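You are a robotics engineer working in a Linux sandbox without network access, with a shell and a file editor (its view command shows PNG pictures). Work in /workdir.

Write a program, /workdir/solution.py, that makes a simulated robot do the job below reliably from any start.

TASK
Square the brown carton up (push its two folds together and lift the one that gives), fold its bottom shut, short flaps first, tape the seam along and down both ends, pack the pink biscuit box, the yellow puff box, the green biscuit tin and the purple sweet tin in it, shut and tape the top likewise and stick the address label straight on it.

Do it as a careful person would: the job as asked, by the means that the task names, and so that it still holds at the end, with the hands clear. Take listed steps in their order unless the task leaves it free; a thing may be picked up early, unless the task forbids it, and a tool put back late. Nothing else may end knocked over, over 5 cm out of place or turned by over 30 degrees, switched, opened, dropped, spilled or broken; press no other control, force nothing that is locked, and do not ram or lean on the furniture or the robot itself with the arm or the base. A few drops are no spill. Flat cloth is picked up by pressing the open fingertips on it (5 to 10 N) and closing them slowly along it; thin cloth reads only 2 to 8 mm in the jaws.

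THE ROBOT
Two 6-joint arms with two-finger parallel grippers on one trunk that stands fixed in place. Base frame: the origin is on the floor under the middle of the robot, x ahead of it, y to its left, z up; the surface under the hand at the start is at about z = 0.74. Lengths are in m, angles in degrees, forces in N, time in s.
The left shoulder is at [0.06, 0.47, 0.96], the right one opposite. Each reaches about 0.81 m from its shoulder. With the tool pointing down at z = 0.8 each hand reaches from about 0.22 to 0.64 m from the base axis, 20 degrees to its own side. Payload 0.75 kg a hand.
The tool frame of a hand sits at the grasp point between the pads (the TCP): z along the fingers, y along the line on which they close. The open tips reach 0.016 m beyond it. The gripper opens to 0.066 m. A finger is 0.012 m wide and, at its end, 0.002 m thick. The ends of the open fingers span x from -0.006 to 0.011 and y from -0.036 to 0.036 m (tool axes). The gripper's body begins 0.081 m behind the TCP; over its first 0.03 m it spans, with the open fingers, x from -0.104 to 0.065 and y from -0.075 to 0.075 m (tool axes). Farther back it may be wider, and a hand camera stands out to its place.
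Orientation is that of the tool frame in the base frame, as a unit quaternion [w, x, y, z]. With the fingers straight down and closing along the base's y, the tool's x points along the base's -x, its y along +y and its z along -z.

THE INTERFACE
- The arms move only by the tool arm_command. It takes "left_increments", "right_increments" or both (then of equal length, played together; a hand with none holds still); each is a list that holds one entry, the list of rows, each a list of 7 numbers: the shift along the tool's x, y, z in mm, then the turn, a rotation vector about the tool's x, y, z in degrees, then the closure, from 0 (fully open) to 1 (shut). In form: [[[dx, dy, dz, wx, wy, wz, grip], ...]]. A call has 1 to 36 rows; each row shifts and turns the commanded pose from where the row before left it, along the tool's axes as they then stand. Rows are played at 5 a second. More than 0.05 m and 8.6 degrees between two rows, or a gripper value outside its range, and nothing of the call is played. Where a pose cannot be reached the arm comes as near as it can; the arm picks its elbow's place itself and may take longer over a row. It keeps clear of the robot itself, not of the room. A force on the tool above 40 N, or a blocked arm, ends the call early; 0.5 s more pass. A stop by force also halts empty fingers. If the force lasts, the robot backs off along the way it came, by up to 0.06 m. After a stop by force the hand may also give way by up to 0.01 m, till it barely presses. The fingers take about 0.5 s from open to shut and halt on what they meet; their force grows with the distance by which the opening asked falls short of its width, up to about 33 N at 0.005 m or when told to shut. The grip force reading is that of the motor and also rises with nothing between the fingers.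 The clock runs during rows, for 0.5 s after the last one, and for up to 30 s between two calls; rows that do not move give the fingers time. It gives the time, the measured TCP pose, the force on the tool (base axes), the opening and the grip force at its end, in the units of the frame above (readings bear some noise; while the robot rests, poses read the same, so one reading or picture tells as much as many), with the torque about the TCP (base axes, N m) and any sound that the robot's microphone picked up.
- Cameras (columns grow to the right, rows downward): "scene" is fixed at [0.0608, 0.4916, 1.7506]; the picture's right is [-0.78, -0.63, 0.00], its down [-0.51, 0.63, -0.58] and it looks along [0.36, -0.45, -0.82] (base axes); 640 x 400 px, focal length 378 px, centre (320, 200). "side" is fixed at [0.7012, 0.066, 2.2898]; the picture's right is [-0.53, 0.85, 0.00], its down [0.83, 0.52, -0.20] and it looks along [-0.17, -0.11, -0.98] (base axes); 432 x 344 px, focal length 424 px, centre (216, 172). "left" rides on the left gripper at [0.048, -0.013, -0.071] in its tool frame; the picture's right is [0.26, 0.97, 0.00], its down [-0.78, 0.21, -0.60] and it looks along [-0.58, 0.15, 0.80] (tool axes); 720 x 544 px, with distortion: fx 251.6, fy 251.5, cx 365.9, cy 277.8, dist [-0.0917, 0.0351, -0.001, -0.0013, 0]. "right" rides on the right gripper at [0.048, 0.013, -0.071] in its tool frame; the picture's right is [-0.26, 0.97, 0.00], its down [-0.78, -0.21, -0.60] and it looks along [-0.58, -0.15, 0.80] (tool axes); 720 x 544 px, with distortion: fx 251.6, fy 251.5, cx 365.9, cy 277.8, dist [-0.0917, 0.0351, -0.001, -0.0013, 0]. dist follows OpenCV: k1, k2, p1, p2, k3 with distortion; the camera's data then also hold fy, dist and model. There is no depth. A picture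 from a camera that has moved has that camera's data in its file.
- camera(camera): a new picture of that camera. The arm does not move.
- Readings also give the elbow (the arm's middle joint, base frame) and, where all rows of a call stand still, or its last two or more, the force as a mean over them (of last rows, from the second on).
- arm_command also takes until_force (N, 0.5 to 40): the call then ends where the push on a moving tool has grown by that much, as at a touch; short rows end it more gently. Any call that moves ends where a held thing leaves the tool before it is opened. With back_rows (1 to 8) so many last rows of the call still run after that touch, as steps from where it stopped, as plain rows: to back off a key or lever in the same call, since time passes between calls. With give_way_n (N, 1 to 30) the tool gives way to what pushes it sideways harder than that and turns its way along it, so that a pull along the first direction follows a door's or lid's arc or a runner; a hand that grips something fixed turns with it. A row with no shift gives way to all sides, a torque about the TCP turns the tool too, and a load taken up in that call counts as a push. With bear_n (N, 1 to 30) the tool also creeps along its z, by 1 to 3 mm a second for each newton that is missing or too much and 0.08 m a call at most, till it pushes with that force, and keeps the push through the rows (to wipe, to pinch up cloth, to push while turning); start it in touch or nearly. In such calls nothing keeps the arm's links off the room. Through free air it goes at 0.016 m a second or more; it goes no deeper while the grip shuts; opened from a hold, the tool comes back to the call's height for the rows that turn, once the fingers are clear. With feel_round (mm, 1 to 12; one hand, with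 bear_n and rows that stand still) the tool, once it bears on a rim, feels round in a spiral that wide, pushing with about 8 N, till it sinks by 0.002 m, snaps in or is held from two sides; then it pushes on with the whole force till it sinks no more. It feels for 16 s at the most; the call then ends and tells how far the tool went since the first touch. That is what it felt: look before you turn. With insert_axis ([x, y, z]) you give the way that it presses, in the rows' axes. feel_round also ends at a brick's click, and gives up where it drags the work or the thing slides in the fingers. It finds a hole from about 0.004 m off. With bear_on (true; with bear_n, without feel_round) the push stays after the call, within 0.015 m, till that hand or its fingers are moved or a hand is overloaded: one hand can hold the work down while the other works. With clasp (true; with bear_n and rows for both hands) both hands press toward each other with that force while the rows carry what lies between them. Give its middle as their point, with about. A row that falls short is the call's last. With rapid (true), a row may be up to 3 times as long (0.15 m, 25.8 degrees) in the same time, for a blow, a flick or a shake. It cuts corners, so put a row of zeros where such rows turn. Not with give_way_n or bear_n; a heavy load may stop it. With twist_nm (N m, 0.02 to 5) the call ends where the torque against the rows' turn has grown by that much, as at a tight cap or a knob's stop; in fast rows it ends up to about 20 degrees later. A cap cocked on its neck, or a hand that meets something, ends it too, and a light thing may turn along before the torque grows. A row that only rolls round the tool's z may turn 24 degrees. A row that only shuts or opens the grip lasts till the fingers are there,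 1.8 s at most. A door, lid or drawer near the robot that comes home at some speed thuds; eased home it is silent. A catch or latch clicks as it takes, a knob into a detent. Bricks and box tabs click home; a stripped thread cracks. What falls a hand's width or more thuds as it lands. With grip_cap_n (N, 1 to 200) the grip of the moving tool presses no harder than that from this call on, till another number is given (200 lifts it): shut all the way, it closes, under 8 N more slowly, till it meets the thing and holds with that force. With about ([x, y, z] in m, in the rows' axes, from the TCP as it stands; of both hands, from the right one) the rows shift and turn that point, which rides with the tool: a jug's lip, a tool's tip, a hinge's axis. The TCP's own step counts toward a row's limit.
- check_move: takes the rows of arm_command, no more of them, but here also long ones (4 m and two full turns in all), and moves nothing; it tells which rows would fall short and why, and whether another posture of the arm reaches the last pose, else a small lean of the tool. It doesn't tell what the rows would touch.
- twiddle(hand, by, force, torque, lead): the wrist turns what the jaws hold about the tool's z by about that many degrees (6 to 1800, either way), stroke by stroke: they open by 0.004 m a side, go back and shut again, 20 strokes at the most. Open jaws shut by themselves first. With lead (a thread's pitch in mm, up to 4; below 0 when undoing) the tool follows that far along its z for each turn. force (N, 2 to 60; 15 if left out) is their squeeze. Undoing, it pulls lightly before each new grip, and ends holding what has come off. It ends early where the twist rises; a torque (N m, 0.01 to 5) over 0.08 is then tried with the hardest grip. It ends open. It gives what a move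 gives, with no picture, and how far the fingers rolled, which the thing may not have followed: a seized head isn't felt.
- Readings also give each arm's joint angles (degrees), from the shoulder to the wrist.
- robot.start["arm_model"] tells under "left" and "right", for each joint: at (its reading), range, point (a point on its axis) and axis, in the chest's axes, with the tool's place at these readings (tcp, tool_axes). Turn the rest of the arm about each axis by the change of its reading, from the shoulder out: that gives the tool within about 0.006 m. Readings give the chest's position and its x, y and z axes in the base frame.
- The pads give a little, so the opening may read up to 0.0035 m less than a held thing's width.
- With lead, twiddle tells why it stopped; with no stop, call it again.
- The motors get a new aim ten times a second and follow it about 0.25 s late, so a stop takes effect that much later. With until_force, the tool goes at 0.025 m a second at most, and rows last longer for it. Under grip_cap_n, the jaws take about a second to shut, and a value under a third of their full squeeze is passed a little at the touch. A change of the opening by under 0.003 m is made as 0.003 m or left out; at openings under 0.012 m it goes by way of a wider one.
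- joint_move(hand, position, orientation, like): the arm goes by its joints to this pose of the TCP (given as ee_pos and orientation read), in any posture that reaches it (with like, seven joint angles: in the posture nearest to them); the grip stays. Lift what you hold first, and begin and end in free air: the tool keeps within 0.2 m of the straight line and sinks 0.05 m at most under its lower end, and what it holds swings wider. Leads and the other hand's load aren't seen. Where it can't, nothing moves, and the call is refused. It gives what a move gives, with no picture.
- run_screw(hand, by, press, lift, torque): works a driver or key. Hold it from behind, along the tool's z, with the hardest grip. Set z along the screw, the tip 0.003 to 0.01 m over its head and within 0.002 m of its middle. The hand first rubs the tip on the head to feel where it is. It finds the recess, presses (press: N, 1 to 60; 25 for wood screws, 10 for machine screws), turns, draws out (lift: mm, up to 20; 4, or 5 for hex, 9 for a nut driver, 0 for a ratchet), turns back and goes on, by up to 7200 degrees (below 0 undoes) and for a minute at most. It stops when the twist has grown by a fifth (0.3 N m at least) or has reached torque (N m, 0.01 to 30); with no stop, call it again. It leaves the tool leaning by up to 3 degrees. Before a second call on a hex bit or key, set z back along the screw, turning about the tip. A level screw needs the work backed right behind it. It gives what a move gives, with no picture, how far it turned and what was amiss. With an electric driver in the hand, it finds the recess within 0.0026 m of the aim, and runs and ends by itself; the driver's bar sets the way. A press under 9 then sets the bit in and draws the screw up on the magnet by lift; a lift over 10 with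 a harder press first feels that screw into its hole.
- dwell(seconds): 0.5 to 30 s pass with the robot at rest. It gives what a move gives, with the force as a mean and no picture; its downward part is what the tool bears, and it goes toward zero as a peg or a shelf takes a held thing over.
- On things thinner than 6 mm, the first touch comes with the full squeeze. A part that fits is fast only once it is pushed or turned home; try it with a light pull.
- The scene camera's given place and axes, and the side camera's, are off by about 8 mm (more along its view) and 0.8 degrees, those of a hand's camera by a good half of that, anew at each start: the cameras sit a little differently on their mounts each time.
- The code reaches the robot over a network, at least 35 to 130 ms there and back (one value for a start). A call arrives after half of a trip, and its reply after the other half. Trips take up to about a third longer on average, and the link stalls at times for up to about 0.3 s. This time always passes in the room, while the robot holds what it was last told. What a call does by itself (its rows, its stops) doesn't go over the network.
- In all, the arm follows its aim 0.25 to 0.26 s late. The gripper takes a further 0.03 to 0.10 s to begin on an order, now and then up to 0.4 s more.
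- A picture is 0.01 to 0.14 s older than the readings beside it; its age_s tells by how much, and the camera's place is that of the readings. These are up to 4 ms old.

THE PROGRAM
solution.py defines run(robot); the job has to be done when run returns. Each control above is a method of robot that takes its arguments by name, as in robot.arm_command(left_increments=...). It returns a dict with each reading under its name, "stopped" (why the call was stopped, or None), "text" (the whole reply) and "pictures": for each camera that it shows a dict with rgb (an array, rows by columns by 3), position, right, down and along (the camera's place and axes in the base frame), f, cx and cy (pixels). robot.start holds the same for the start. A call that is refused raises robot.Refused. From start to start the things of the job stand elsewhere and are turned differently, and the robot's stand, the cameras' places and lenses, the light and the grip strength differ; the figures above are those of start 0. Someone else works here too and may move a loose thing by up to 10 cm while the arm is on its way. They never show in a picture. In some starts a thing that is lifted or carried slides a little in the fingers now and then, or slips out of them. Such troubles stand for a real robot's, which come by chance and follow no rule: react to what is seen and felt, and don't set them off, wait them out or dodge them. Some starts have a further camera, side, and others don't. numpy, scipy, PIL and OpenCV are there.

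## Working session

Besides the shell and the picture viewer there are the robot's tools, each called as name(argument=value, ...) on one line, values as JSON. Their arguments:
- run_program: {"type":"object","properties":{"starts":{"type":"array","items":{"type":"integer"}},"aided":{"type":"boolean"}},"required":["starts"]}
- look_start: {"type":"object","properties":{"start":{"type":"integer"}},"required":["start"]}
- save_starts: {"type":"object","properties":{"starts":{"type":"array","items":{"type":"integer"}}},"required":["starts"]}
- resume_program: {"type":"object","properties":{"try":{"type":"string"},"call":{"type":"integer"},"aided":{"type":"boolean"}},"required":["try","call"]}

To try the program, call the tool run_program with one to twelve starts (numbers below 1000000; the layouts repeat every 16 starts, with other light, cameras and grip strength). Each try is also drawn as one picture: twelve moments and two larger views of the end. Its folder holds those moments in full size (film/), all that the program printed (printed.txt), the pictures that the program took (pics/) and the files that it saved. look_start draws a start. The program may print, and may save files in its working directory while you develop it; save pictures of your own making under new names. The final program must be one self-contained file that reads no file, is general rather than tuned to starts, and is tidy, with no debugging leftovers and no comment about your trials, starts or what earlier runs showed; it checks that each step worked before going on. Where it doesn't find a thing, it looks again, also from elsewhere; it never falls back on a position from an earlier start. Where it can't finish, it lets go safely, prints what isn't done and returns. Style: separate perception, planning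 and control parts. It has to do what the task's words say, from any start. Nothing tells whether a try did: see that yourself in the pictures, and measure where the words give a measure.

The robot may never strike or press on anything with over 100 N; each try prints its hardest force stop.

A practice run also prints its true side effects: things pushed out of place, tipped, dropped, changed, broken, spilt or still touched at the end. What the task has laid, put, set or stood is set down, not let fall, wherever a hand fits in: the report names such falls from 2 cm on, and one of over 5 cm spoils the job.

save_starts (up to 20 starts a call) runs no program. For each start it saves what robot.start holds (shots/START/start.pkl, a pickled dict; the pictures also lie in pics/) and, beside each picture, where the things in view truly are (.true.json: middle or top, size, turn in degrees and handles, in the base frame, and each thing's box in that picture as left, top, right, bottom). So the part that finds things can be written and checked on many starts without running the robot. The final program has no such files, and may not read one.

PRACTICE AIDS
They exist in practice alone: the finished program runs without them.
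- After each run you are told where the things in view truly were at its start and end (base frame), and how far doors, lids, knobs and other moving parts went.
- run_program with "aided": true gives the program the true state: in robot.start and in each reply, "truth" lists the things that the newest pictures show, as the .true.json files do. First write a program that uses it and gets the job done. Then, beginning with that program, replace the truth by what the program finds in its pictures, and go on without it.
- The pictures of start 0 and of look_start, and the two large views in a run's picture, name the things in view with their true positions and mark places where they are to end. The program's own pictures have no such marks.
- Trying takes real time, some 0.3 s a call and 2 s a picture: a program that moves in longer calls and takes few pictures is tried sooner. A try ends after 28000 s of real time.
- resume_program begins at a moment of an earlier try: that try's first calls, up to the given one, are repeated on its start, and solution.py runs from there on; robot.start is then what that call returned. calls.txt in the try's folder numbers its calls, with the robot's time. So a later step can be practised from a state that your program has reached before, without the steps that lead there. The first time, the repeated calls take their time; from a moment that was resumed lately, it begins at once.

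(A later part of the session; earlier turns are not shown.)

```bash
cd /workdir/dev; grep -n "def gripping_goods" -B2 -A32 b_zplan.py; grep -n "BOX_SIZE\|TIN_SIZE\|BOARD" a_geom.py b_vision.py b_zplan.py c_control.py; cat x13.py; cat dv.py; cat mk
```

```text
256-
257-
258:def gripping_goods(name):
259-    return touch((0, 0, -0.016), tool(0, 12 * (name != TINS[1])), FINGERTIP)
260-
261-
262-def place_in_carton(name):
263-    """Where a thing's top is to end, in the frame Carton.rim: boxes side by side, and a tin on each."""
264-    side = 1 if name in (BOXES[0], TINS[0]) else -1
265-    floor = 0.005 - 2 * HALF_HEIGHT
266-    if name in BOXES:
267-        return pose((side * 0.032, 0, floor + BOX_SIZE[2] + 0.006), rot_y(-11 * side) @ rot_z(-90))
268-    return pose((side * 0.032, 0, floor + BOX_SIZE[2] + TIN_SIZE[2] + 0.005), rot_x(-5))
269-
270-
271-def carrying(grasp, over_carton):
272-    """The left hand's way from a grasp toward the carton: low over the other goods, and up before the flaps."""
273-    before_flaps = blend(grasp, over_carton, max(0, 1 - 0.19 / np.linalg.norm((over_carton - grasp)[:2, 3])))
274-    before_flaps[2, 3] = over_carton[2, 3]
275-    return [within_reach("left", T) for T in (raised(grasp, 0.055), before_flaps)]
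276-
277-
278-def gun_raising(lying):
279-    """Hand poses that stand the gun up while its nose stays on the table."""
280-    nose = at(lying, GUN_NOSE)
281-    upright = pose(nose, rot_z(heading(lying[:3, 0]) / 2 + 145) @ rot_y(-30)) @ inv(ROLLER)
282-    poses = []
283-    for t in np.linspace(0.1, 1, 13):
284-        R = blend(lying, upright, t)[:3, :3]
285-        poses.append(touch(nose + Z * 0.013 * np.sqrt(max(0, 1 - R[2, 2] ** 2)), R, GUN_NOSE) @ GUN_GRASP)
286-    return poses
287-
288-
289-def gun_grasp(gun, offsets):
290-    """The grasp of the lying gun's handle, leant as little as the wrist allows, and a pose above it."""
b_vision.py:10:BOX_SIZE, TIN_SIZE, BOARD = (0.09, 0.052, 0.036), (0.056, 0.056, 0.037), 0.008
b_vision.py:137:    return [block(T, BOX_SIZE, (0, 0, -BOX_SIZE[2] / 2))]
b_vision.py:141:    return [drum(T, TIN_SIZE, (0, 0, -TIN_SIZE[2] / 2))]
b_vision.py:473:def find_thing(view, name, expected=None, floor=TABLE + BOARD):
b_vision.py:476:        return find_shape(view, colour, box_shape, [pose((floor + BOX_SIZE[2]) * Z)], 180, expected, glossy=True)
b_vision.py:478:        return find_tin(view, "purple" in name, floor + TIN_SIZE[2])
b_zplan.py:267:        return pose((side * 0.032, 0, floor + BOX_SIZE[2] + 0.006), rot_y(-11 * side) @ rot_z(-90))
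b_zplan.py:268:    return pose((side * 0.032, 0, floor + BOX_SIZE[2] + TIN_SIZE[2] + 0.005), rot_x(-5))
def drop_goods(j, plan):
    send = Body.send; left = [None]
    def slipping(b, steps, options):
        if len(j.left.held) and 'left' in steps and left[0] is not None:
            n = len(steps['left'])
            if left[0] < n:
                k = max(1, left[0]); left[0] = None
                send(b, {h: s[:k] for h, s in steps.items()}, options); log('DROP', j.left.pose[:3, 3])
                j.left.held = NOTHING
                b.hold(6, left=OPEN); raise Trouble('dropped')
            left[0] -= n
        return send(b, steps, options)
    Body.send = slipping
    for name, rows in plan:
        rows = list(rows)
        for _ in range(len(rows) + 2):
            left[0] = rows.pop(0) if rows else None
            try: j.pack(name); break
            except Trouble:
                j.let_go(False); TAP.camera(camera='scene'); t = TAP.truth[name]
                log('LANDED', name, true_thing(name), 'in rim', at(inv(j.carton.rim), t['centre']))
        else: log('FAILED', name)
        TAP.camera(camera='scene'); log('END', name, true_thing(name), 'in rim', at(inv(j.carton.rim), TAP.truth[name]['centre']))
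import pickle,glob,sys,warnings; warnings.simplefilter("ignore")
exec(open('/workdir/dev/a_geom.py').read())
for f in sorted(glob.glob('/workdir/dev/b_*.py')): exec(open(f).read())
exec(open('/workdir/dev/c_control.py').read())
for f in sorted(glob.glob('/workdir/dev/d_*.py')): exec(open(f).read())
np.set_printoptions(precision=3,suppress=True,linewidth=200)
def proj(p,T,X):
    c=(np.asarray(X)-T[:3,3])@T[:3,:3]; x=c[...,0]/c[...,2]; y=c[...,1]/c[...,2]
    if 'dist' in p:
        k1,k2,p1,p2,k3=p['dist']; r=x*x+y*y; f=1+k1*r+k2*r*r
        x,y=x*f+2*p1*x*y+p2*(r+2*x*x), y*f+p1*(r+2*y*y)+2*p2*x*y
    u=np.stack([p['f']*x+p['cx'],p.get('fy',p['f'])*y+p['cy']],-1); u[c[...,2]<0.005]=-1e4; return u
def ortho_view(p,T,o,ex,ey,ra,rb,res,grid=0.01,gamma=0.55):
    a=np.arange(ra[0],ra[1],res); b=np.arange(rb[1],rb[0],-res)
    P=np.asarray(o)+a[None,:,None]*np.asarray(ex)+b[:,None,None]*np.asarray(ey); u=proj(p,T,P).astype(np.float32)
    im=cv2.remap(p['rgb'],u[...,0],u[...,1],cv2.INTER_CUBIC); im=(255*(im/255.)**gamma).astype(np.uint8); ov=im.copy()
    for g in np.arange(np.ceil(ra[0]/grid)*grid,ra[1],grid):
        x=int(round((g-ra[0])/res)); cv2.line(ov,(x,0),(x,len(b)),(255,0,0),1); cv2.putText(im,f'{g*1000:.0f}',(x+1,10),0,0.33,(255,255,0),1)
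    for g in np.arange(np.ceil(rb[0]/grid)*grid,rb[1],grid):
        y=int(round((rb[1]-g)/res)); cv2.line(ov,(0,y),(len(a),y),(255,0,0),1); cv2.putText(im,f'{g*1000:.0f}',(1,y-1),0,0.33,(255,255,0),1)
    return cv2.addWeighted(im,0.7,ov,0.3,0)
def show(ims,cols=3,out='/workdir/v/a.png'):
    h=max(i.shape[0] for i in ims);w=max(i.shape[1] for i in ims);cols=min(cols,len(ims)); W=np.zeros((h*-(-len(ims)//cols),w*cols,3),np.uint8)
    for k,i in enumerate(ims): W[k//cols*h:k//cols*h+i.shape[0],k%cols*w:k%cols*w+i.shape[1]]=i
    cv2.imwrite(out,W[:,:,::-1])
def load(pat):
    f=sorted(glob.glob('/workdir/runs/'+pat))[-1]; p,arms,truth=pickle.load(open(f,'rb')); c=f[:-4].split('_')[-1]
    tcp={h:forward(h,a[0]+a[1]) for h,a in arms.items()}
    T=tcp[c]@arms[c][2] if c in arms else pose(p['position'],square_up(np.c_[p['right'],p['down'],p['along']]))
    return p,T,tcp,truth
def mkview(d,arm):
    arm.read=d['read']; v=View(d['picture'],arm); v.d=d; return v
def overlay(v,solids,ev=None,camera=None,scale=0.6):
    p=v.d['picture']; K=np.array([[p['f'],0,p['cx']],[0,p['fy'],p['cy']],[0,0,1]]); im=cv2.undistort(p['rgb'],K,np.array(p['dist']))
    im=(255*(im/255.)**0.75).astype(np.uint8)
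    if solids:
        px,hs=hulls_of(v,solids,camera); m=paint([px[h] for h in hs],im.shape[:2]); cs,_=cv2.findContours(m,cv2.RETR_LIST,cv2.CHAIN_APPROX_NONE); cv2.drawContours(im,cs,-1,(255,0,0),1)
        if ev is not None:
            for t in Outline(v,ev,solids,camera,4).target: cv2.circle(im,tuple(np.int32(t+0.5).tolist()),2,(0,0,255),-1)
    return cv2.resize(im[::-1,::-1],None,fx=scale,fy=scale,interpolation=cv2.INTER_AREA)
def flat_true(t):
    t=t['brown carton']; yaw=t['yaw']+90; c=np.array(t['centre'])-rot_z(yaw)@(0,0.075,0); return Carton('lying',c[0],c[1],yaw,88)
def data(s):
    D=pickle.load(open(f'/workdir/runs/076_start{s}/data.pkl','rb')); arms={h:Arm(h) for h in SIDE}; C=pickle.load(open('/workdir/dev/cals.pkl','rb'))[s]
    for h in arms: arms[h].__dict__.update(C[h])
    return D,arms
import json
def revive(o):
    if isinstance(o, tuple) and o and isinstance(o[0], str) and o[0] == '@':
        c = globals()[o[1]]; x = Arm('left') if c is Arm else c.__new__(c); x.__dict__.update(revive(o[2]))
        if c is Arm and np.ndim(x.blind) == 1: x.blind = np.unpackbits(x.blind).reshape(544, 720) > 0
        return x
    return {k: revive(v) for k, v in o.items()} if isinstance(o, dict) else o
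class Run:
    def __init__(s,pat='[0-9]*'):
        s.d=sorted(glob.glob('/workdir/runs/'+pat+'*/'))[-1]; s.rec,vs=pickle.load(open(s.d+'rec.pkl','rb')); s.vs={v['n']:v for v in vs}
        s.job=revive(pickle.load(open(s.d+'state_end.pkl','rb'))[2]); s.arms=s.job.body.arms
        pics=sorted((f for f in glob.glob(s.d+'pics/*.png') if '/000_' not in f),key=lambda f:int(f.split('/')[-1].split('_')[0]))
        ns=[int(l.split()[0]) for l in open(s.d+'calls.txt') if l.split()[-1]=='camera']; s.pic=dict(zip(ns[::-1],pics[::-1]))
    def view(s,n):
        d=dict(s.vs[n]); f=s.pic[n][:-4]; p=json.load(open(f+'.json')); p['rgb']=cv2.imread(f+'.png')[:,:,::-1].copy(); d['picture']=p
        a=s.arms[d['hand']]; a.read=d['read']; v=View(p,a,d['in_the_way']); v.d=d; return v
    def moves(s,a,b):
        for n,t,w,r,H in s.rec:
            if a<=n<=b: print(n,f'{t:.0f}',w,r[0] or '',*[f"| {h[0]} {x['pose'][:3,3]} e{((x['pose']-x['goal'])[:3,3]*1000).round().astype(int)} P{x['push'].round().astype(int)} w{x['width']}" for h,x in H.items()])
def evim(ev,scale=0.6): return cv2.resize(np.uint8(np.repeat(ev[::-1,::-1,None],3,2)*127+128),None,fx=scale,fy=scale,interpolation=cv2.INTER_AREA)
def taping(pat,k=0):
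    R=Run(pat); L=open(R.d+'log.txt').read().split('\n'); st=[int(l.split('call')[1].split()[0]) for l in L if '> run_tape' in l][k]
    heard={int(l.split()[1]):l.split('heard: ')[1] for l in L if 'heard' in l}
    c=revive(pickle.load(open(R.d+f'state_{st:03d}.pkl','rb'))[2]).carton; out=[]
    for n,t,w,_,H in R.rec:
        if st+3<n<st+24 and w[0]=='run_tape':
            if 'right' in H:
                P,G=(inv(c.rim)@H['right'][k]@inv(GUN_GRASP)@ROLLER for k in ('pose','goal')); out.append(f"{n} {(P[:3,3]*1000).round().astype(int)} e{((P-G)[:3,3]*1000).round().astype(int)} p{-np.degrees(np.arctan2(P[2,0],P[1,0])):.0f} w{H['right']['width']*1000:.1f} {heard.get(n,'')}")
            else: out.append(f"{n} L e{((inv(c.rim)@H['left']['pose']-inv(c.rim)@H['left']['goal'])[:3,3]*1000).round().astype(int)}")
    print(pat,' | '.join(out).replace('[ ','[').replace('  ',' '))
def taping(pat,k=0,F=False):
    R=Run(pat); L=open(R.d+'log.txt').read().split('\n'); st=[int(l.split('call')[1].split()[0]) for l in L if '> run_tape' in l][k]
    heard={int(l.split()[1]):l.split('heard: ')[1] for l in L if 'heard' in l}
    c=revive(pickle.load(open(R.d+f'state_{st:03d}.pkl','rb'))[2]).carton; out=[]
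    for n,t,w,_,H in R.rec:
        if n>st+3:
            if w[0]=='put_gun_back': break
            if 'right' in H:
                P,G=(inv(c.rim)@H['right'][k]@inv(GUN_GRASP)@ROLLER for k in ('pose','goal')); i=lambda v:','.join(str(int(round(x))) for x in v)
                out.append(f"{n} {i(P[:3,3]*1000)} e{i((P-G)[1:3,3]*1000)} p{-np.degrees(np.arctan2(P[2,0],P[1,0])):.0f} w{H['right']['width']*1000:.1f} {heard.get(n,'')}"+(f" F{i(c.rim[:3,:3].T@H['right']['F'])}" if F else ''))
    print(pat,' | '.join(out).replace('  ',' '))
#!/bin/bash
# ./mk 'python lines' : dev build ; ./mk final : final build
cd /workdir/dev
if [ "$1" = final ]; then cat a_geom.py b_vision.py b_zplan.py c_control.py d_job.py z_run.py > ../solution.py
else cat a_geom.py b_vision.py b_zplan.py c_control.py d_job.py z_run.py harness.py > ../solution.py; if [ -f "$1" ]; then cat $1 >> ../solution.py; else echo "$1" >> ../solution.py; fi; fi
python3 -m py_compile ../solution.py
```

```bash
cd /workdir/dev; sed -n 260,505p b_vision.py
```

```text
        normal = side[edge, ::-1] * (1, -1) / length[edge, None]
        inside = np.all((point > 8) & (point < np.array(evidence.shape[::-1]) - 8), axis=1)
        free = inside & (sample(paint([pixels[h] for h in hulls], evidence.shape), point + 2 * normal) == 0)
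        edge, share, point, normal = edge[free], share[free], point[free], normal[free]

        steps = np.arange(-reach - 4, reach + 5)
        profile = sample(evidence, point[:, None] + steps[:, None] * normal[:, None])
        count = 2 * reach + 2
        window = [profile[:, k:k + count] for k in range(8)]
        crossing = (window[3] > 0) & (window[4] <= 0) & (sum(window[:3]) > 1.0) & (sum(window[5:]) < -1.0)
        offset = steps[3:3 + count] + window[3] / np.maximum(window[3] - window[4], 1e-6)
        nearest = np.where(crossing, np.abs(offset), np.inf).argmin(axis=1)[:, None]
        found, offset = (np.take_along_axis(a, nearest, 1)[:, 0] for a in (crossing, offset))
        self.agree = int(np.sum(found & (np.abs(offset) < 2.5)))
        self.clash = int(np.sum(~(found & (np.abs(offset) < 2.5))
                                & ((profile[:, reach] < -0.6) | (profile[:, reach + 8] > 0.6))))
        self.first, self.second = first[edge[found]], second[edge[found]]
        self.share, self.normal = share[found], normal[found]
        self.target = point[found] + offset[found, None] * self.normal

    def misses(self, pixels):
        point = pixels[self.first] * (1 - self.share) + pixels[self.second] * self.share
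        return np.sum((point - self.target) * self.normal, axis=1)


def fit_outline(views, evidence, shape, start, spread, cameras=None, reaches=(24, 14, 8, 4, 3)):
    """The numbers that lay a shape's outline on the edges seen, and how many points agree and clash."""
    start, spread = np.asarray(start, float), np.asarray(spread, float)
    free = np.flatnonzero(spread)
    fixed_cameras = [view.pose for view in views]
    cameras = cameras or (lambda numbers: fixed_cameras)

    def numbers_of(steps):
        return start + np.bincount(free, steps * spread[free], len(start))

    def outlines_of(numbers, reach):
        return [Outline(view, image, shape(numbers), camera, reach)
                for view, image, camera in zip(views, evidence, cameras(numbers))]

    def misses(steps):
        numbers = numbers_of(steps)
        corners = np.vstack(shape(numbers))
        return np.concatenate([outline.misses(view.project(corners, camera))
                               for outline, view, camera in zip(outlines, views, cameras(numbers))])

    steps = np.zeros(len(free))
    for reach in reaches:
        outlines, noise = outlines_of(numbers_of(steps), reach), max(1.0, reach / 5)
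        for _ in range(3):
            miss = misses(steps)
            slope = np.array([misses(steps + 0.01 * e) - miss for e in np.eye(len(free))]) / 0.01
            weighted = slope / (noise ** 2 + miss ** 2) / 8
            steps = steps - np.linalg.solve(weighted @ slope.T + np.eye(len(free)), weighted @ miss + steps)
    outlines = outlines_of(numbers_of(steps), 4)
    return numbers_of(steps), sum(o.agree for o in outlines), sum(o.clash for o in outlines)


def best_overlap(views, evidence, shape, candidates, steps):
    """The best of some candidates by how much of the evidence they cover, improved by a pattern search."""
    small = [cv2.resize(image, None, fx=0.25, fy=0.25, interpolation=cv2.INTER_AREA) for image in evidence]
    cameras = [view.pose for view in views]

    def overlap(numbers):
        solids, total = shape(numbers), 0.0
        for view, image, camera in zip(views, small, cameras):
            pixels, hulls = hulls_of(view, solids, camera)
            total += float(np.vdot(image, paint([pixels[h] - 1.5 for h in hulls], image.shape, 0.25)))
        return total

    score, best = max(((overlap(c), np.asarray(c, float)) for c in candidates), key=lambda pair: pair[0])
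    for scale in (1.0, 0.5, 0.25):
        for _ in range(12):
            before = score
            for step in (sign * scale * row for row in np.diag(steps) if row.any() for sign in (1, -1)):
                trial = overlap(best + step)
                if trial > score:
                    score, best = trial, best + step
            if score == before:
                break
    return best


def blobs(view, evidence, z, count=3):
    """Where the largest patches of evidence lie on the table, if they are at a height z."""
    mask = cv2.morphologyEx(np.uint8(evidence > 0.3), cv2.MORPH_OPEN, np.ones((3, 3)))
    _, _, stats, centres = cv2.connectedComponentsWithStats(cv2.morphologyEx(mask, cv2.MORPH_CLOSE, np.ones((7, 7))))
    places = [view.at_height(centres[k], z)[:2] for k in 1 + np.argsort(-stats[1:, 4]) if stats[k, 4] > 60]
    return [p for p in places if np.all((p > WORK_AREA[0]) & (p < WORK_AREA[1]))][:count]


def fits_well(agree, clash, least=40):
    return agree >= least and clash <= 0.35 * agree


def calibrate(views):
    """Find both arms' joint offsets and camera mounts from views of the flat carton, and return that carton."""
    arms = list(dict.fromkeys(view.arm for view in views))
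    for arm in arms:
        learn_camera(arm, [view for view in views if view.arm is arm])
    evidence = [brown(view) for view in views]
    flat = Carton("lying", 0, 0, 0, FLAT)

    def shape(numbers):
        return flat.like(numbers).solids()

    def cameras(numbers):
        errors = dict(zip(arms, numbers[8:].reshape(-1, 12)))
        mounts = {arm: camera_mount(arm.hand) @ small_pose(errors[arm][6:]) for arm in arms}
        return [forward(v.arm.hand, v.read + errors[v.arm][:6]) @ mounts[v.arm] for v in views]

    places = [p for view, image in zip(views, evidence) for p in blobs(view, image, TABLE, 1)]
    if not places:
        return None
    candidates = [(*np.median(places, axis=0), yaw, *flat.numbers[3:]) for yaw in range(-90, 90, 15)]
    rough = best_overlap(views, evidence, shape, candidates, (0.02, 0.02, 6, 0, 0, 0, 0, 0))
    spread = np.r_[0.04, 0.04, 8, np.zeros(5), np.tile(CALIBRATION_SPREAD, len(arms))]
    numbers, agree, clash = fit_outline(views, evidence, shape, np.r_[rough, np.zeros(12 * len(arms))], spread, cameras,
                                        reaches=(50, 36, 24, 14, 8, 6, 4, 3))
    if not fits_well(agree, 2 * clash, 30 * len(views)):
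        return None
    for arm, errors in zip(arms, numbers[8:].reshape(-1, 12)):
        arm.offsets, arm.mount = errors[:6], camera_mount(arm.hand) @ small_pose(errors[6:])
    return flat.like(numbers)


def find_carton(views, guesses, spread):
    """The carton as the first guess, or one that fits the views clearly better, adjusted within a spread; or None."""
    evidence, found = [brown(view) for view in views], []
    for guess in guesses:
        def shape(numbers):
            return guess.like(numbers).solids()

        shifts = [np.r_[x, y, np.zeros(6)] for x in (0, -0.06, 0.06) for y in (0, -0.06, 0.06)]
        steps = np.r_[0.016, 0.016, 6, spread[0] / 2, np.zeros(4)]
        rough = best_overlap(views, evidence, shape, guess.numbers + np.array(shifts), steps)
        for start in (guess.numbers, rough):
            numbers, agree, clash = fit_outline(views, evidence, shape, start, np.r_[0.03, 0.03, 10, spread])
            found.append((agree - clash + 25 * (guess is guesses[0]), agree, clash, guess.like(numbers)))
    _, agree, clash, carton = max(found, key=lambda entry: entry[0])
    return carton if fits_well(agree, clash, 50 * len(views)) else None


def find_shape(view, colour, shape_at, rests, period, expected=None, glossy=False, telltale=None, leanings=()):
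    """The frame of a thing, or None.

    Its rests are its frames at no shift and turn, the likeliest first; in the others it may rock a little.
    Its leanings are such frames from which it may be far off in height and tilt, as it lies propped on something.
    A telltale is a colour that only the first of its solids has.
    """
    own = colour(view)
    evidence = np.maximum(own, glare(view)) if glossy else own
    marks = np.maximum(telltale(view), 0) if telltale else np.zeros_like(own)
    turns, found = range(-period // 2, period // 2, 15), []
    for rank, rest in enumerate([*rests, *leanings]):
        solids, propped = shape_at(rest), rank >= len(rests)

        def moved(x, y, yaw, up=0, roll=0, pitch=0):
            return flat_pose(x, y, yaw, up) @ about(rest[:3, 3], rot_vec((roll, pitch, 0)))

        def shape(numbers):
            motion = moved(*numbers)
            return [at(motion, solid) for solid in solids]

        places = blobs(view, own, rest[2, 3], 4) + blobs(view, marks, rest[2, 3])
        guesses = [[(*(place - (rot_z(yaw) @ part.mean(axis=0))[:2]), yaw, 0, 0, 0) for yaw in turns]
                   for place in places for part in solids[:2]]
        starts = [best_overlap([view], [evidence + 4 * marks], shape, turned, (0.012, 0.012, 8, 0, 0, 0))
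                  for turned in guesses]
        if expected is not None:
            starts.append((*expected[:2, 3], heading(expected[:3, 0]), 0, 0, 0))
        spread = np.array((0.02, 0.02, 8, 0.02, 16, 16) if propped else (0.01, 0.01, 8, 0.005, 4, 4) if rank else
                          (0.01, 0.01, 8, 0, 0, 0))
        for start in starts:
            numbers, agree, clash = fit_outline([view], [evidence], shape, start, spread, reaches=(20, 12, 8, 4, 3))
            shares = [share_of(view, image, [part]) for image, part in zip([marks, own][not telltale:], shape(numbers))]
            frame = moved(*numbers[:2], wrap(numbers[2], period), *numbers[3:] * propped) @ rest
            possible = np.all(np.abs(numbers[3:]) <= 3.3 * spread[3:]) and is_leaning(frame) == propped
            if possible and fits_well(agree, clash, 40 if propped else 25) and min(shares) > 0.15:
                found.append((agree - 2 * clash - 8 * np.sqrt(rank), frame))
        if any(score > 60 for score, _ in found):
            break
    return max(found, key=lambda entry: entry[0])[1] if found else None


def share_of(view, evidence, solids):
    """How much of what is in sight of some solids shows the evidence."""
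    pixels, hulls = hulls_of(view, solids)
    inside = (paint([pixels[h] for h in hulls], evidence.shape) > 0) & ~view.hidden
    return np.sum(evidence[inside] > 0.3) / (inside.sum() + 100)


def from_above(view, image, frame, half, step):
    """An image of a view as it lies on the plane of a frame; x grows with the rows and y with the columns."""
    axes = [np.arange(-h, h + step / 2, step) for h in half]
    grid = np.stack([*np.meshgrid(*axes, indexing="ij"), np.zeros([len(axis) for axis in axes])], axis=-1)
    pixels = np.float32(view.project(at(frame, grid)))
    return cv2.remap(np.float32(image), pixels[..., 0], pixels[..., 1], cv2.INTER_LINEAR)


def find_tin(view, purple, height):
    """The frame of the purple or the green tin, found by the golden rim of its lid, or None."""
    red, blue = view.tint
    middle = pose(view.at_height(view.centre * (1, 0.6), height))
    gold, lid = (from_above(view, image * view.lit, middle, (0.25, 0.25), 0.001) for image in (red - blue, blue))
    ridge = np.clip(cv2.morphologyEx(gold, cv2.MORPH_TOPHAT, np.ones((7, 7))) / 0.25, 0, 1)
    radius = np.hypot(*np.mgrid[-36:37, -36:37])
    masks = abs(radius - 26.5) < 1.2, abs(radius - 33) < 2, radius < 20
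    rim, around, inside = (np.float32(mask / mask.sum()) for mask in masks)
    score = cv2.filter2D(ridge, -1, rim - around) * ((cv2.filter2D(lid, -1, inside) > 0) == purple)
    best = np.unravel_index(score.argmax(), score.shape)
    return shifted(middle, np.r_[np.array(best) / 1000 - 0.25, 0]) if score[best] > 0.42 else None


def find_thing(view, name, expected=None, floor=TABLE + BOARD):
    if name in BOXES:
        colour = pink if "pink" in name else yellow
        return find_shape(view, colour, box_shape, [pose((floor + BOX_SIZE[2]) * Z)], 180, expected, glossy=True)
    if name in TINS:
        return find_tin(view, "purple" in name, floor + TIN_SIZE[2])
    if name == GUN:
        rests = (GUN_LYING, GUN_OVERTURNED, *GUN_ON_EDGE)
        return find_shape(view, blue_or_orange, gun_shape, rests, 360, expected, False, sky_blue, GUN_LEANING)
    return find_shape(view, white, label_shape, [pose(FEEDER_TOP * Z)], 180, expected)


def find_hanging_label(view, expected):
    """The frame of the label where the fingers hold it, with x toward its free end; or None."""
    def shape(numbers):
        return label_shape(expected @ small_pose(numbers) @ pose(0.045 * X))

    numbers, agree, clash = fit_outline([view], [white(view)], shape, np.zeros(6), (4, 4, 4, 6, 20, 6),
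                                        reaches=(40, 24, 14, 8, 4, 3))
    return expected @ small_pose(numbers) if fits_well(agree, clash, 30) else None


def tape_cover(view, face, half):
    """For each 2 mm along a strip on a face: 1 if tape lies on it, 0 if it is bare, and nan if it can't be told."""
    red, blue = view.tint
    gold, lit, light = (from_above(view, image, face, (0.06, half), 0.002)
                        for image in (red - blue, view.lit, view.light))
    card = np.r_[0:10, 51:61]
    strip = slice(27, 34)
    clear = (lit[strip].min(axis=0) > 0.5) & (light[strip].max(axis=0) < 235) & (lit[card].mean(axis=0) > 0.3)
    richer = gold[strip].min(axis=0) - np.sum(gold[card] * lit[card], axis=0) / (lit[card].sum(axis=0) + 1e-6)
    faces_camera = unit(at(inv(face), view.pose[:3, 3]))[2] > 0.2
    return np.where(clear & faces_camera, richer > 0.12, np.nan)
```

```bash
cd /workdir/dev; cat harness.py; cat drop; grep -h "DROP\|LANDED\|END\|FAILED\|Trouble" /workdir/runs/135_start40*/log.txt | cut -c1-220
```

```text
# ---- development harness (not part of the final program)
import pickle, os, sys, time, traceback, json, functools
np.set_printoptions(precision=3, suppress=True, linewidth=220)
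LOG = open('log.txt', 'w')
def log(*a): print(*a, file=LOG, flush=True)
class Tap:
    def __init__(s, robot): s.r = robot; s.start = robot.start; s.Refused = robot.Refused; s.n = 0; s.heard = ''; s.truth = {}; s.clock = robot.start.get('clock', 0); s.see(robot.start); s.last = robot.start
    def see(s, r):
        s.clock = r.get('clock', s.clock)
        for t in r.get('truth') or []: s.truth[t['name']] = dict(t, at=s.clock)
    def __getattr__(s, name):
        def f(**k):
            r = getattr(s.r, name)(**k); s.n += 1; s.see(r)
            s.heard += ''.join(l for l in r['text'].splitlines() if l.startswith('heard'))
            if name != 'camera': s.last = r
            extra = [l for l in r['text'].split('\n') if l and not l.startswith(('left_', 'right_', 'chest', 'clock', 'right joints', 'left joints', 'stops so far', 'taken'))]
            if extra: log('      !', s.n, r.get('clock'), ' | '.join(extra)[:260])
            return r
        return f
TAP = None; JOB = None; VIEWS = []; REC = []
def true_carton():
    T = TAP.truth
    if 'brown carton' not in T: return ''
    c = T['brown carton']; s = ''
    if 'brown carton back wall' in T:
        s = f"mid {((np.array(c['centre']) + T['brown carton back wall']['centre']) / 2).round(3)} "
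    s += f"yaw {wrap(c.get('yaw', 0) + 90):.1f} tilt {c.get('tilt')} "
    for n, t in sorted(T.items()):
        if 'now' in t: s += ''.join(w[0] for w in n.split()[2:]) + ('=' if t['at'] >= TAP.clock - 1.0 else '~') + f"{t['now']:.0f} "
    return s
def true_thing(name):
    t = TAP.truth.get('blue tape gun' if name == GUN else name)
    return f"true {t['centre']} yaw {t['yaw']} tilt {t.get('tilt')}" if t else ''
def _spy_vision():
    g = globals(); fc, ft, vi, fw, tc = find_carton, find_thing, View.__init__, fits_well, tape_cover; last = [None]
    def init(s, picture, arm, *a):
        vi(s, picture, arm, *a); s.n = TAP.n
        VIEWS.append(dict(n=s.n, hand=arm.hand, read=s.read, in_the_way=s.in_the_way, truth=dict(TAP.truth), width=arm.width))
    def fits(a, c, least=40): last[0] = (a, c, least); return fw(a, c, least)
    def carton(views, guesses, spread, *a, **k):
        t0 = time.time(); c = fc(views, guesses, spread, *a, **k); ns = [v.n for v in views]
        VIEWS[-1]['carton'] = (ns, [(x.stance, x.numbers) for x in guesses], spread, c and (c.stance, c.numbers))
        log('    carton', ns, c and (c.stance, c.numbers[:2].round(3).tolist(), c.numbers[2:].round().astype(int).tolist()), last[0], f'{time.time()-t0:.1f}s |', true_carton()); return c
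    def thing(view, name, *a, **k):
        T = ft(view, name, *a, **k); log('    thing', view.n, name, None if T is None else (T[:3, 3], round(heading(T[:3, 0])), T[2, 1:3].round().astype(int).tolist()), true_thing(name)); return T
    def cover(view, *a):
        r = tc(view, *a); log('    tape', view.n, ''.join('?' if np.isnan(x) else '#' if x else '.' for x in r)); return r
    fh = find_hanging_label
    def hang(view, E):
        T = fh(view, E); log('    hanging', view.n, last[0], None if T is None else np.degrees(np.cross(X, (inv(JOB.carton.rim) @ T)[:3, 1])).round(1)); return T
    View.__init__ = init; g.update(find_hanging_label=hang, find_carton=carton, find_thing=thing, fits_well=fits, tape_cover=cover)
def _spy_job():
    quiet = ('spread_of_hands', 'bend', 'reach_folds', 'dab', 'steps', 'expect', 'push_both', 'look', 'see_carton', 'see_thing')
    for name, f in list(vars(Job).items()):
        if callable(f) and not name.startswith('_') and name not in quiet:
            def wrap_(f, name):
                @functools.wraps(f)
                def g(s, *a, **k):
                    log(f'  > {name} {a[0] if a and isinstance(a[0], str) else ""} call {TAP.n} t={TAP.clock:.0f}'); save(f'{TAP.n:03d}')
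                    try: return f(s, *a, **k)
                    except (Trouble, TAP.Refused) as e:
                        if not hasattr(e, 'told'):
                            e.told = 1; log('  TROUBLE', TAP.n, e, [(x.name, x.lineno) for x in traceback.extract_tb(e.__traceback__) if x.name != 'g'][:4]); status()
                        raise
                return g
            setattr(Job, name, wrap_(f, name))
    send = Body.send
    def spy(b, steps, options):
        r = send(b, steps, options); fr = [x for x in traceback.extract_stack() if hasattr(Job, x.name) and x.name != '__init__']
        where = (fr[-1].name, fr[-1].lineno) if fr else None
        REC.append((TAP.n, TAP.clock, where, r, {h: dict(pose=a.pose, goal=a.goal, push=a.push.copy(), width=a.width, F=TAP.last.get(h + '_wrist_force'), q=a.joints) for h, a in b.arms.items() if h in steps}))
        if FILM and where and where[0] in FILM and FILM_FROM <= TAP.n: snap(where[0], FILM_CAMS)
        if ROLLER_LOG and where and where[0] == 'run_tape' and 'right' in steps and 'blue tape gun' in TAP.truth:
            h = TAP.heard.replace('heard: ', '').replace('rip', 'R').replace('snap', 'S').replace(', ', ''); TAP.heard = ''
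            log('    roller', true_roller(JOB), f"w{JOB.right.width*1000:.1f} x{at(inv(JOB.carton.rim) @ JOB.right.pose, JOB.right.push_point)[0]*1000:.0f}", h)
        if TAP.n >= LAST_CALL: raise SystemExit
        return r
    Body.send = spy
def true_roller(j):
    TAP.camera(camera='scene'); T=TAP.truth; t=T['blue tape gun']; c=np.array(t['centre']); d=unit(c-t['handles'][0])
    zz=-j.right.pose[:3,2]; zz=unit(zz-d*(zz@d)); R=np.c_[d,np.cross(zz,d),zz]@rot_z(-heading((0.094,0.018)))
    mid=(np.array(T['brown carton']['centre'])+T['brown carton back wall']['centre'])/2; yaw=j.carton.yaw+wrap(T['brown carton']['yaw']+90-j.carton.yaw,180)
    P=inv(flat_pose(mid[0],mid[1],yaw,mid[2]+0.048))@pose(c,R)@ROLLER
    return f"{P[0,3]*1000:.0f},{P[1,3]*1000:.0f},{P[2,3]*1000:.0f} p{-np.degrees(np.arctan2(P[2,0],P[1,0])):.0f}"
ROLLER_LOG = False
FILM = (); FILM_CAMS = ('scene',); FILM_FROM = 0; LAST_CALL = 9999
def status(tag=''):
    for h, a in JOB.body.arms.items():
        if a.aim is not None: log('   ', TAP.n, tag, h[0], 'p', a.pose[:3, 3], 'err', ((a.pose - a.goal)[:3, 3] * 1000).round(1), 'F', TAP.last.get(h + '_wrist_force'), 'w', a.width)
def snap(tag, cams=('scene',)):
    for c in cams: TAP.camera(camera=c)
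    log('    snap', TAP.n, tag, true_carton(), TAP.truth.get('brown carton right wall', {}).get('centre'))
def save(tag):
    b = JOB.body; r = b.robot; b.robot = None
    for a in b.arms.values(): a.blind = np.packbits(a.blind) if np.ndim(a.blind) == 2 else a.blind
    def plain(o):
        if isinstance(o, (Body, Arm, Carton, Obstacle, Job)): return ('@', type(o).__name__, plain(vars(o)))
        if isinstance(o, dict): return {k: plain(v) for k, v in o.items()}
        return o
    pickle.dump((TAP.n, STEP[0], plain(JOB), TAP.truth), open(f'state_{tag}.pkl', 'wb')); b.robot = r
    for a in b.arms.values(): a.blind = np.unpackbits(a.blind).reshape(544, 720) > 0 if np.ndim(a.blind) == 1 else a.blind
def revive(o):
    if isinstance(o, tuple) and o and isinstance(o[0], str) and o[0] == '@':
        c = globals()[o[1]]; x = Arm('left') if c is Arm else c.__new__(c); x.__dict__.update(revive(o[2]))
        if c is Arm and np.ndim(x.blind) == 1: x.blind = np.unpackbits(x.blind).reshape(544, 720) > 0
        return x
    return {k: revive(v) for k, v in o.items()} if isinstance(o, dict) else o
STEP = [0]; RESUME = None; STOP = None; FIRST = None; TRIES = 4; EXPERIMENT = None
final_run = run
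def run(robot):
    global TAP, JOB
    TAP = Tap(robot); _spy_vision(); _spy_job(); JOB = Job(TAP); first = 0
    if RESUME:
        TAP.n, first, state, truth = pickle.load(open(RESUME, 'rb')); TAP.truth = {**truth, **TAP.truth}; old = revive(state)
        JOB.body.__dict__.update({k: v for k, v in vars(old.body).items() if k != 'robot'})
        JOB.__dict__.update({k: v for k, v in vars(old).items() if k not in ('body', 'left', 'right')}); JOB.left, JOB.right = JOB.body.arms.values()
        if len(JOB.right.held): JOB.right.held = GUN_OUTLINE if len(JOB.right.held) > 8 else LABEL_OUTLINE
    try:
        if EXPERIMENT: EXPERIMENT(JOB)
        else:
            steps = JOB.steps(); every = Job.steps; count = {}
            def numbered(i, what, step):
                def f():
                    STEP[0] = i; count[i] = count.get(i, 0) + 1; log(f'== {i} {what}')
                    if count[i] > TRIES: raise SystemExit
                    return step()
                return what, f
            JOB.steps = lambda: [numbered(i, *s) for i, s in enumerate(steps)][first if FIRST is None else FIRST:STOP]
            real = Job; js = JOB.steps; del JOB.__dict__['steps']; real.steps = lambda s: js(); new = Job.__new__; Job.__init__ = lambda s, r: None; Job.__new__ = lambda c, *a: JOB
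            final_run(TAP)
    except SystemExit: log('gave up')
    except Exception: log(traceback.format_exc()); print('EXC')
    log('end', TAP.n, TAP.clock, true_carton()); T = TAP.truth
    if T.get('address label', {}).get('centre', [0, 0, 0])[2] > 0.83 and JOB.carton: log('label', wrap(T['address label']['yaw'] - T['brown carton']['yaw'], 90), (at(inv(JOB.carton.rim), T['address label']['centre']) * 1000).round(), 'gun', true_thing(GUN))
    pickle.dump((REC, VIEWS), open('rec.pkl', 'wb')); save('end')
#!/bin/bash
cd /workdir/dev; (echo "RESUME='/workdir/runs/$1/state_$2.pkl'; DROP_ROW=$3"; cat x12.py) > /tmp/x.py; ./mk /tmp/x.py
DROP [0.443 0.171 0.954]
LANDED pink biscuit box true [0.448, 0.169, 0.758] yaw 47.0 tilt 0 in rim [ 0.08   0.192 -0.081]
LANDED pink biscuit box true [0.449, 0.165, 0.758] yaw 52.0 tilt 0 in rim [ 0.081  0.188 -0.081]
LANDED pink biscuit box true [0.449, 0.165, 0.758] yaw 52.0 tilt 0 in rim [ 0.081  0.188 -0.081]
LANDED pink biscuit box true [0.449, 0.165, 0.758] yaw 52.0 tilt 0 in rim [ 0.081  0.188 -0.081]
FAILED pink biscuit box
END pink biscuit box true [0.449, 0.165, 0.758] yaw 52.0 tilt 0 in rim [ 0.081  0.188 -0.081]
DROP [0.406 0.185 0.958]
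LANDED yellow puff box true [0.389, 0.188, 0.766] yaw 55.0 tilt 90 in rim [ 0.022  0.213 -0.073]
LANDED yellow puff box true [0.389, 0.188, 0.766] yaw 55.0 tilt 90 in rim [ 0.022  0.213 -0.073]
LANDED yellow puff box true [0.389, 0.188, 0.766] yaw 55.0 tilt 90 in rim [ 0.022  0.213 -0.073]
LANDED yellow puff box true [0.389, 0.188, 0.766] yaw 55.0 tilt 90 in rim [ 0.022  0.213 -0.073]
FAILED yellow puff box
END yellow puff box true [0.389, 0.188, 0.766] yaw 55.0 tilt 90 in rim [ 0.022  0.213 -0.073]
LANDED green biscuit tin true [0.507, 0.309, 0.766] yaw 32.0 tilt 0 in rim [ 0.143  0.331 -0.073]
DROP [ 0.378 -0.027  0.955]
LANDED green biscuit tin true [0.382, -0.032, 0.762] yaw 32.0 tilt 0 in rim [ 0.009 -0.007 -0.077]
LANDED green biscuit tin true [0.382, -0.032, 0.762] yaw 32.0 tilt 0 in rim [ 0.009 -0.007 -0.077]
LANDED green biscuit tin true [0.382, -0.032, 0.762] yaw 32.0 tilt 0 in rim [ 0.009 -0.007 -0.077]
FAILED green biscuit tin
END green biscuit tin true [0.382, -0.032, 0.762] yaw 32.0 tilt 0 in rim [ 0.009 -0.007 -0.077]
DROP [0.461 0.219 0.942]
LANDED purple sweet tin true [0.471, 0.237, 0.775] yaw -26.0 tilt 87 in rim [ 0.105  0.26  -0.064]
LANDED purple sweet tin true [0.471, 0.237, 0.775] yaw -26.0 tilt 87 in rim [ 0.105  0.26  -0.064]
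LANDED purple sweet tin true [0.471, 0.237, 0.775] yaw -26.0 tilt 87 in rim [ 0.105  0.26  -0.064]
LANDED purple sweet tin true [0.471, 0.237, 0.775] yaw -26.0 tilt 87 in rim [ 0.105  0.26  -0.064]
FAILED purple sweet tin
END purple sweet tin true [0.471, 0.237, 0.775] yaw -26.0 tilt 87 in rim [ 0.105  0.26  -0.064]
DROP [0.335 0.17  0.972]
LANDED pink biscuit box true [0.334, 0.177, 0.758] yaw -36.0 tilt 0 in rim [-0.039  0.197 -0.081]
DROP [ 0.389 -0.019  0.862]
LANDED pink biscuit box true [0.389, -0.025, 0.765] yaw -91.0 tilt 0 in rim [ 0.016 -0.005 -0.074]
END pink biscuit box true [0.4, -0.02, 0.765] yaw -92.0 tilt 0 in rim [ 0.027 -0.    -0.074]
DROP [0.333 0.216 0.951]
LANDED yellow puff box true [0.321, 0.208, 0.758] yaw -47.0 tilt 0 in rim [-0.052  0.228 -0.081]
DROP [ 0.365 -0.016  0.91 ]
LANDED yellow puff box true [0.326, -0.029, 0.765] yaw -92.0 tilt 0 in rim [-0.047 -0.009 -0.074]
LANDED yellow puff box true [0.326, -0.029, 0.765] yaw -92.0 tilt 0 in rim [-0.047 -0.009 -0.074]
LANDED yellow puff box true [0.326, -0.029, 0.765] yaw -92.0 tilt 0 in rim [-0.047 -0.009 -0.074]
FAILED yellow puff box
END yellow puff box true [0.326, -0.029, 0.765] yaw -92.0 tilt 0 in rim [-0.047 -0.009 -0.074]
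DROP [0.385 0.193 0.957]
LANDED green biscuit tin true [0.379, 0.174, 0.758] yaw 0.0 tilt 0 in rim [ 0.006  0.194 -0.081]
DROP [ 0.393 -0.019  0.872]
LANDED green biscuit tin true [0.393, -0.026, 0.802] yaw 0.0 tilt 0 in rim [ 0.02  -0.006 -0.036]
LANDED green biscuit tin true [0.4, -0.036, 0.802] yaw 0.0 tilt 0 in rim [ 0.027 -0.016 -0.036]
LANDED green biscuit tin true [0.4, -0.036, 0.802] yaw 0.0 tilt 0 in rim [ 0.027 -0.016 -0.036]
FAILED green biscuit tin
END green biscuit tin true [0.4, -0.036, 0.802] yaw 0.0 tilt 0 in rim [ 0.027 -0.016 -0.036]
DROP [0.386 0.196 0.962]
LANDED purple sweet tin true [0.382, 0.181, 0.758] yaw 0.0 tilt 0 in rim [ 0.009  0.201 -0.081]
DROP [ 0.363 -0.019  0.912]
LANDED purple sweet tin true [0.337, -0.026, 0.811] yaw -58.0 tilt 88 in rim [-0.036 -0.006 -0.027]
LANDED purple sweet tin true [0.337, -0.026, 0.811] yaw -58.0 tilt 88 in rim [-0.036 -0.006 -0.027]
LANDED purple sweet tin true [0.337, -0.026, 0.811] yaw -58.0 tilt 88 in rim [-0.036 -0.006 -0.027]
FAILED purple sweet tin
END purple sweet tin true [0.337, -0.026, 0.811] yaw -58.0 tilt 88 in rim [-0.036 -0.006 -0.027]
```

```bash
cd /workdir/dev; sed -n 1,135p b_zplan.py; sed -n 289,384p b_zplan.py
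```

```text
# ======================================================================
# Planning: free routes
# ======================================================================

PARK = np.array([20, 0, 100, 0, 80, 20.0])
LOW_THINGS = FEEDER_TOP
CLEARANCE = 0.025
HAND_OUTLINE = np.array([(x, side * y, z) for side in (1, -1) for x, y, z in (
    (0.003, 0.012, 0.017), (0.003, 0.036, 0.017), (0.02, 0.05, -0.035), (-0.015, 0.05, -0.035),         # fingers
    (0.026, 0.06, -0.06), (-0.022, 0.06, -0.06),
    (0.033, 0.075, -0.081), (-0.033, 0.075, -0.081), (0.033, 0.075, -0.103), (-0.033, 0.075, -0.103),   # rail
    (0.065, 0.02, -0.07), (-0.06, 0.02, -0.085), (-0.115, 0.02, -0.089), (-0.115, 0.02, -0.15),         # camera, stalk
    (0.035, 0.035, -0.2), (-0.035, 0.035, -0.2))])                                                      # wrist


class Obstacle:
    """The box, or the upright drum, round some points that are given in a frame."""

    def __init__(self, frame, points, is_drum=False):
        self.into, self.is_drum = inv(frame), is_drum
        low, high = np.min(points, axis=0), np.max(points, axis=0)
        self.centre, self.half = (low + high) / 2, (high - low) / 2

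    def distance(self, points):
        local = np.abs(at(self.into, points) - self.centre)
        if self.is_drum:
            local[..., 0], local[..., 1] = np.hypot(local[..., 0], local[..., 1]), 0
        beyond = local - self.half
        return np.min(np.linalg.norm(np.maximum(beyond, 0), axis=-1) + np.minimum(beyond.max(axis=-1), 0), axis=-1)


PLATFORM = Obstacle(np.eye(4), [(-0.3, -0.8, 0), (0.19, 0.8, 0.845)])       # that the arms stand on
BRINK = Obstacle(np.eye(4), [(0, -0.9, 0), (0.9, -0.55, TABLE + 0.06)])     # the table's right edge


def posture_for(hand, poses, present, offsets):
    """Joint angles for the first pose from which the others can be passed with room to spare."""
    def merit(start):
        q, room = start, room_in_joints(start, offsets)
        for A, B in zip(poses, poses[1:]):
            for t in np.linspace(0.125, 1, 8):
                if room > 0:
                    q, before = inverse(hand, blend(A, B, t), q), q
                    jump = 0 if q is None else np.abs(q - before).max()
                    room = min(room, room_in_joints(q, offsets), 75 - jump)
        return min(room, 10) - np.abs(start - present).sum() / 200, room

    best = max(postures(hand, poses[0]), key=merit, default=None)
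    if best is None or merit(best)[1] <= 0:
        raise Trouble(f"the {hand} hand cannot work from {np.round(poses[0][:3, 3], 3)}")
    return best


def outline_along(hand, outline, route, count=8):
    joints = np.vstack([route[:1]] + [np.linspace(a, b, count + 1)[1:] for a, b in zip(route, route[1:])])
    return np.array([at(forward(hand, q), outline) for q in joints])


def find_route(hand, outline, start, end, obstacles):
    """Joint waypoints to an end that keep clear of the low things, the trunk and the obstacles."""
    def intrusion(route):
        points = outline_along(hand, outline, route, 24 // (len(route) - 1))
        wrist = points[:, np.flatnonzero(HAND_OUTLINE[:, 2] == -HAND_LENGTH)].mean(axis=1)
        gaps = np.array([points[..., 2].min(axis=1) - LOW_THINGS, np.maximum(wrist[:, 0] - 0.17, wrist[:, 2] - 0.93),
                         points[..., 0].min(axis=1) - 0.08] + [o.distance(points) for o in (PLATFORM, *obstacles)])
        way = np.r_[0, np.cumsum(np.linalg.norm(np.diff(points[:, 0], axis=0), axis=1))]
        near_ends = np.minimum(gaps[:, :1] + 0.1 * way, gaps[:, -1:] + 0.1 * (way[-1] - way)) - 0.004
        return np.sum(np.maximum(np.minimum(CLEARANCE, near_ends) - gaps, 0))

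    def cost(vias):
        route = np.vstack([start, vias, end])
        inside = intrusion(route) + sum(max(0, 5 - room_in_joints(q), 15 - abs(q[4])) for q in vias)
        return inside + 1e-4 * np.abs(np.diff(route, axis=0)).max(axis=1).sum(), inside

    if intrusion(np.array([start, end])) == 0:
        return [end]
    chance = np.random.default_rng(0)
    vias = np.linspace(start, end, 4)[1:3]
    least = cost(vias)
    for attempt in range(900):
        spread = np.array([10, 14, 14, 20, 20, 25]) * chance.choice([0.3, 1, 2])
        trial = vias + chance.normal(size=(chance.choice([1, 2]), 6)) * spread * (chance.random((2, 6)) < 0.5)
        if cost(trial) < least:
            vias, least = trial, cost(trial)
        if least[1] == 0 and attempt > 120:
            break
    if least[1] > 0.02:
        raise Trouble(f"the {hand} hand finds no free way")
    return [*vias, end]


def pass_freely(routes):
    """Whether the hands stay apart however they move along their routes."""
    left, right = (outline_along(hand, HAND_OUTLINE, np.array(routes[hand])).reshape(-1, 3) for hand in SIDE)
    return np.linalg.norm(left[:, None] - right, axis=2).min() > 0.06


# ======================================================================
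# Planning: hand poses for the work
# ======================================================================

END_WALL = HALF_LENGTH + CARD
STOP_OPENING = 0.005
ROLLER_RADIUS, OPENING_PER_TWIST = 0.011, 0.0003
ROLLER = pose((0.140, -0.051, -0.003), np.c_[(-cosd(55), -sind(55), 0), (0, 0, 1), (cosd(145), sind(145), 0)])
GUN_GRASP = pose((-0.040, -0.018, 0.001), tool(0, 0, 180))
GUN_DROOP = pose((-0.001, 0, 0), rot_z(-1.3))       # makes up for how the gun hangs in the fingers along a seam
GUN_NOSE, GUN_HUB = np.array((0.14, -0.051, -0.029)), np.array((0.035, 0.01, 0.002))
GUN_LOAD = (0.42, at(inv(GUN_GRASP), (0.02, 0, 0)))
GUN_OUTLINE = np.vstack([block(inv(GUN_GRASP), (0.03, 0.03, 0.056), ROLLER[:3, 3]),
                         *(solid[::3] for solid in gun_shape(inv(GUN_GRASP)))])
LABEL_OUTLINE = block(np.eye(4), (0.09, 0.035, 0.105), (0.0025, 0, 0.068))
LABEL_LANE = -0.028


def touch(point, R, contact=(0, 0, 0.017)):
    """The tool pose that has a point of the hand at a point."""
    return pose(np.asarray(point, float) - R @ contact, R)


def aim_tool(z, x):
    y = unit(np.cross(z, x))
    return np.c_[np.cross(y, unit(z)), y, unit(z)]


def raised(T, height):
    return shifted(T, height * Z)


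def within_reach(hand, T, reach=0.578, pivot=TIP):
    """The pose leant toward the shoulder as far as the arm needs, about the fingertips or a point behind them."""
    tip = at(T, (0, 0, pivot))
    axis = unit(np.cross(-T[:3, 2], shoulder(hand) - tip))
def gun_grasp(gun, offsets):
    """The grasp of the lying gun's handle, leant as little as the wrist allows, and a pose above it."""
    for lean in range(6, 14):
        grasp = gun @ pose(GUN_GRASP[:3, 3], rot_x(lean) @ GUN_GRASP[:3, :3])
        if any(room_in_joints(flipped, offsets) > 3 for flipped in postures("right", grasp)[1:]):
            break
    return grasp, gun @ pose(GUN_GRASP[:3, 3], rot_x(lean + 6) @ GUN_GRASP[:3, :3]) @ pose(-0.13 * Z)


def obstacles_among(things):
    here = np.eye(4)
    solids = {GUN: zip(gun_shape(here), (False, True)), LABEL: [([(-0.057, -0.06, -0.075), (0.086, 0.06, 0)], False)],
              **dict.fromkeys(BOXES, [(box_shape(here)[0], False)]),
              **dict.fromkeys(TINS, [(tin_shape(here)[0], True)])}
    return [Obstacle(place, *solid) for name, place in things.items() for solid in solids[name]]


def room_at(place, hand_poses, things):
    """How far half-shut hands, posed in a frame, keep from the things on the table."""
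    outer_faces = (HAND_OUTLINE[:, 2] > -0.065) & (np.abs(HAND_OUTLINE[:, 1]) > 0.03)
    half_shut = HAND_OUTLINE - 0.022 * np.outer(outer_faces * np.sign(HAND_OUTLINE[:, 1]), Y)
    points = np.vstack([at(place @ T, half_shut) for T in hand_poses])
    return min(obstacle.distance(points) for obstacle in obstacles_among(things))


def roomiest(places, hand_poses, things):
    """The first place at which the hands have room enough, or else the best."""
    return max(places, key=lambda place: min(0.016, room_at(place, hand_poses, things)))


# Ways of a tape gun that has fallen, each a list of its frames:

def gun_grips(gun):
    """Hand poses in the gun's frame: on the handle while it lies, on the roll while it stands on edge."""
    if is_on_edge(gun):
        downs = [unit(-np.sign(gun[2, 1]) * Y - plumb * gun[2, :3]) for plumb in (0.7, 0)]
        return [touch(GUN_HUB - 0.026 * down, aim_tool(down, x), FINGERTIP) for down in downs for x in (X, -X)]
    past_plate = 0 if lies_properly(gun) else 0.03
    return [pose(GUN_GRASP[:3, 3] - past_plate * X, tool(0, 180 * (gun[2, 2] < 0), roll)) for roll in (180, 0)]


def freest_first(ways, obstacles):
    """The ways, sorted by how well the gun and the hand on it keep clear of obstacles."""
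    outline = np.vstack([at(inv(ways[0][0]), np.vstack(gun_shape(ways[0][0]))), GUN_NOSE * (1, 1, 0),
                         *(at(grip, HAND_OUTLINE) for grip in gun_grips(ways[0][0]))])

    def crowding(way):
        points = np.array([at(frame, outline) for frame in way])
        gaps = np.min([obstacle.distance(points) for obstacle in (PLATFORM, BRINK, *obstacles)], axis=0)
        return np.sum(np.maximum(0.015 - gaps, 0))

    return sorted(ways, key=crowding)


def gun_sliding(gun, end):
    """Ways along the table to an end, straight or bowed, turning early or late."""
    return [[shifted(pose(blend(gun, end, t)[:3, 3], blend(gun, end, t ** delay)[:3, :3]),
                     np.array((x, y, 0)) * sind(180 * t)) for t in np.linspace(0, 1, 13)]
            for x in (0, -0.04, 0.04) for y in (0, -0.04, 0.04) for delay in (1, 0.5, 2)]


def gun_dragging(gun, end, obstacles):
    """The gun's freest way to an end, and then ever shorter parts of it. If it leans, the grip takes half the lean."""
    gun = about(at(gun, GUN_GRASP[:3, 3]), rot_vec(32 * np.cross(gun[:3, 2], end[:3, 2]))) @ gun
    way = freest_first(gun_sliding(gun, end), obstacles)[0]
    return [way[:count] for count in range(len(way), 2, -2)]


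def gun_rolling(overturned):
    """The overturned gun's way up onto the rim of its roll."""
    rim = at(overturned, (0.035, 0.065, 0.027))
    return [[about(rim, rot_vec(overturned[:3, 0] * angle)) @ overturned for angle in np.linspace(0, 84, 8)]]


def gun_righting(gun, home, obstacles):
    """Ways that carry the gun, as it stands on edge, to a free place near home and lean it far toward its side."""
    ways, hub = [], at(gun, GUN_HUB)
    for yaw in sorted(range(-180, 180, 30), key=abs):
        for place in ((home[0, 3] + x, y, 0) for x in (0.02, -0.02) for y in (-0.41, -0.36, -0.46)):
            upright = pose(place, rot_z(yaw - heading(gun[:3, 0]))) @ pose(-hub * (1, 1, 0)) @ gun
            foot, axis = at(upright, GUN_HUB - 0.026 * Z) - 0.055 * Z, np.cross(upright[:3, 2], Z)
            ways.append([gun, *(raised(blend(gun, upright, t), 0.012) for t in np.linspace(0, 1, 7)),
                         *(raised(about(foot, rot_vec(axis * a)) @ upright, 0.006) for a in (20, 40, 55, 80, 90))])
    return [way[:-2] for way in freest_first(ways, obstacles)]


def leading(ways, arm):
    """The end of the first way that the hand can lead the gun along, and the hand's poses before and on that way."""
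    for way in ways:
        for grip in gun_grips(way[0]):
            poses = [within_reach(arm.hand, frame @ grip, pivot=0) for frame in way]
            before = [within_reach(arm.hand, raised(poses[0] @ pose(-0.055 * Z), up)) for up in (0.045, 0)]
            with suppress(Trouble):
                posture_for(arm.hand, before + poses, arm.aim, arm.offsets)
                return way[-1], before, poses
    raise Trouble("the tape gun lies out of reach")
```

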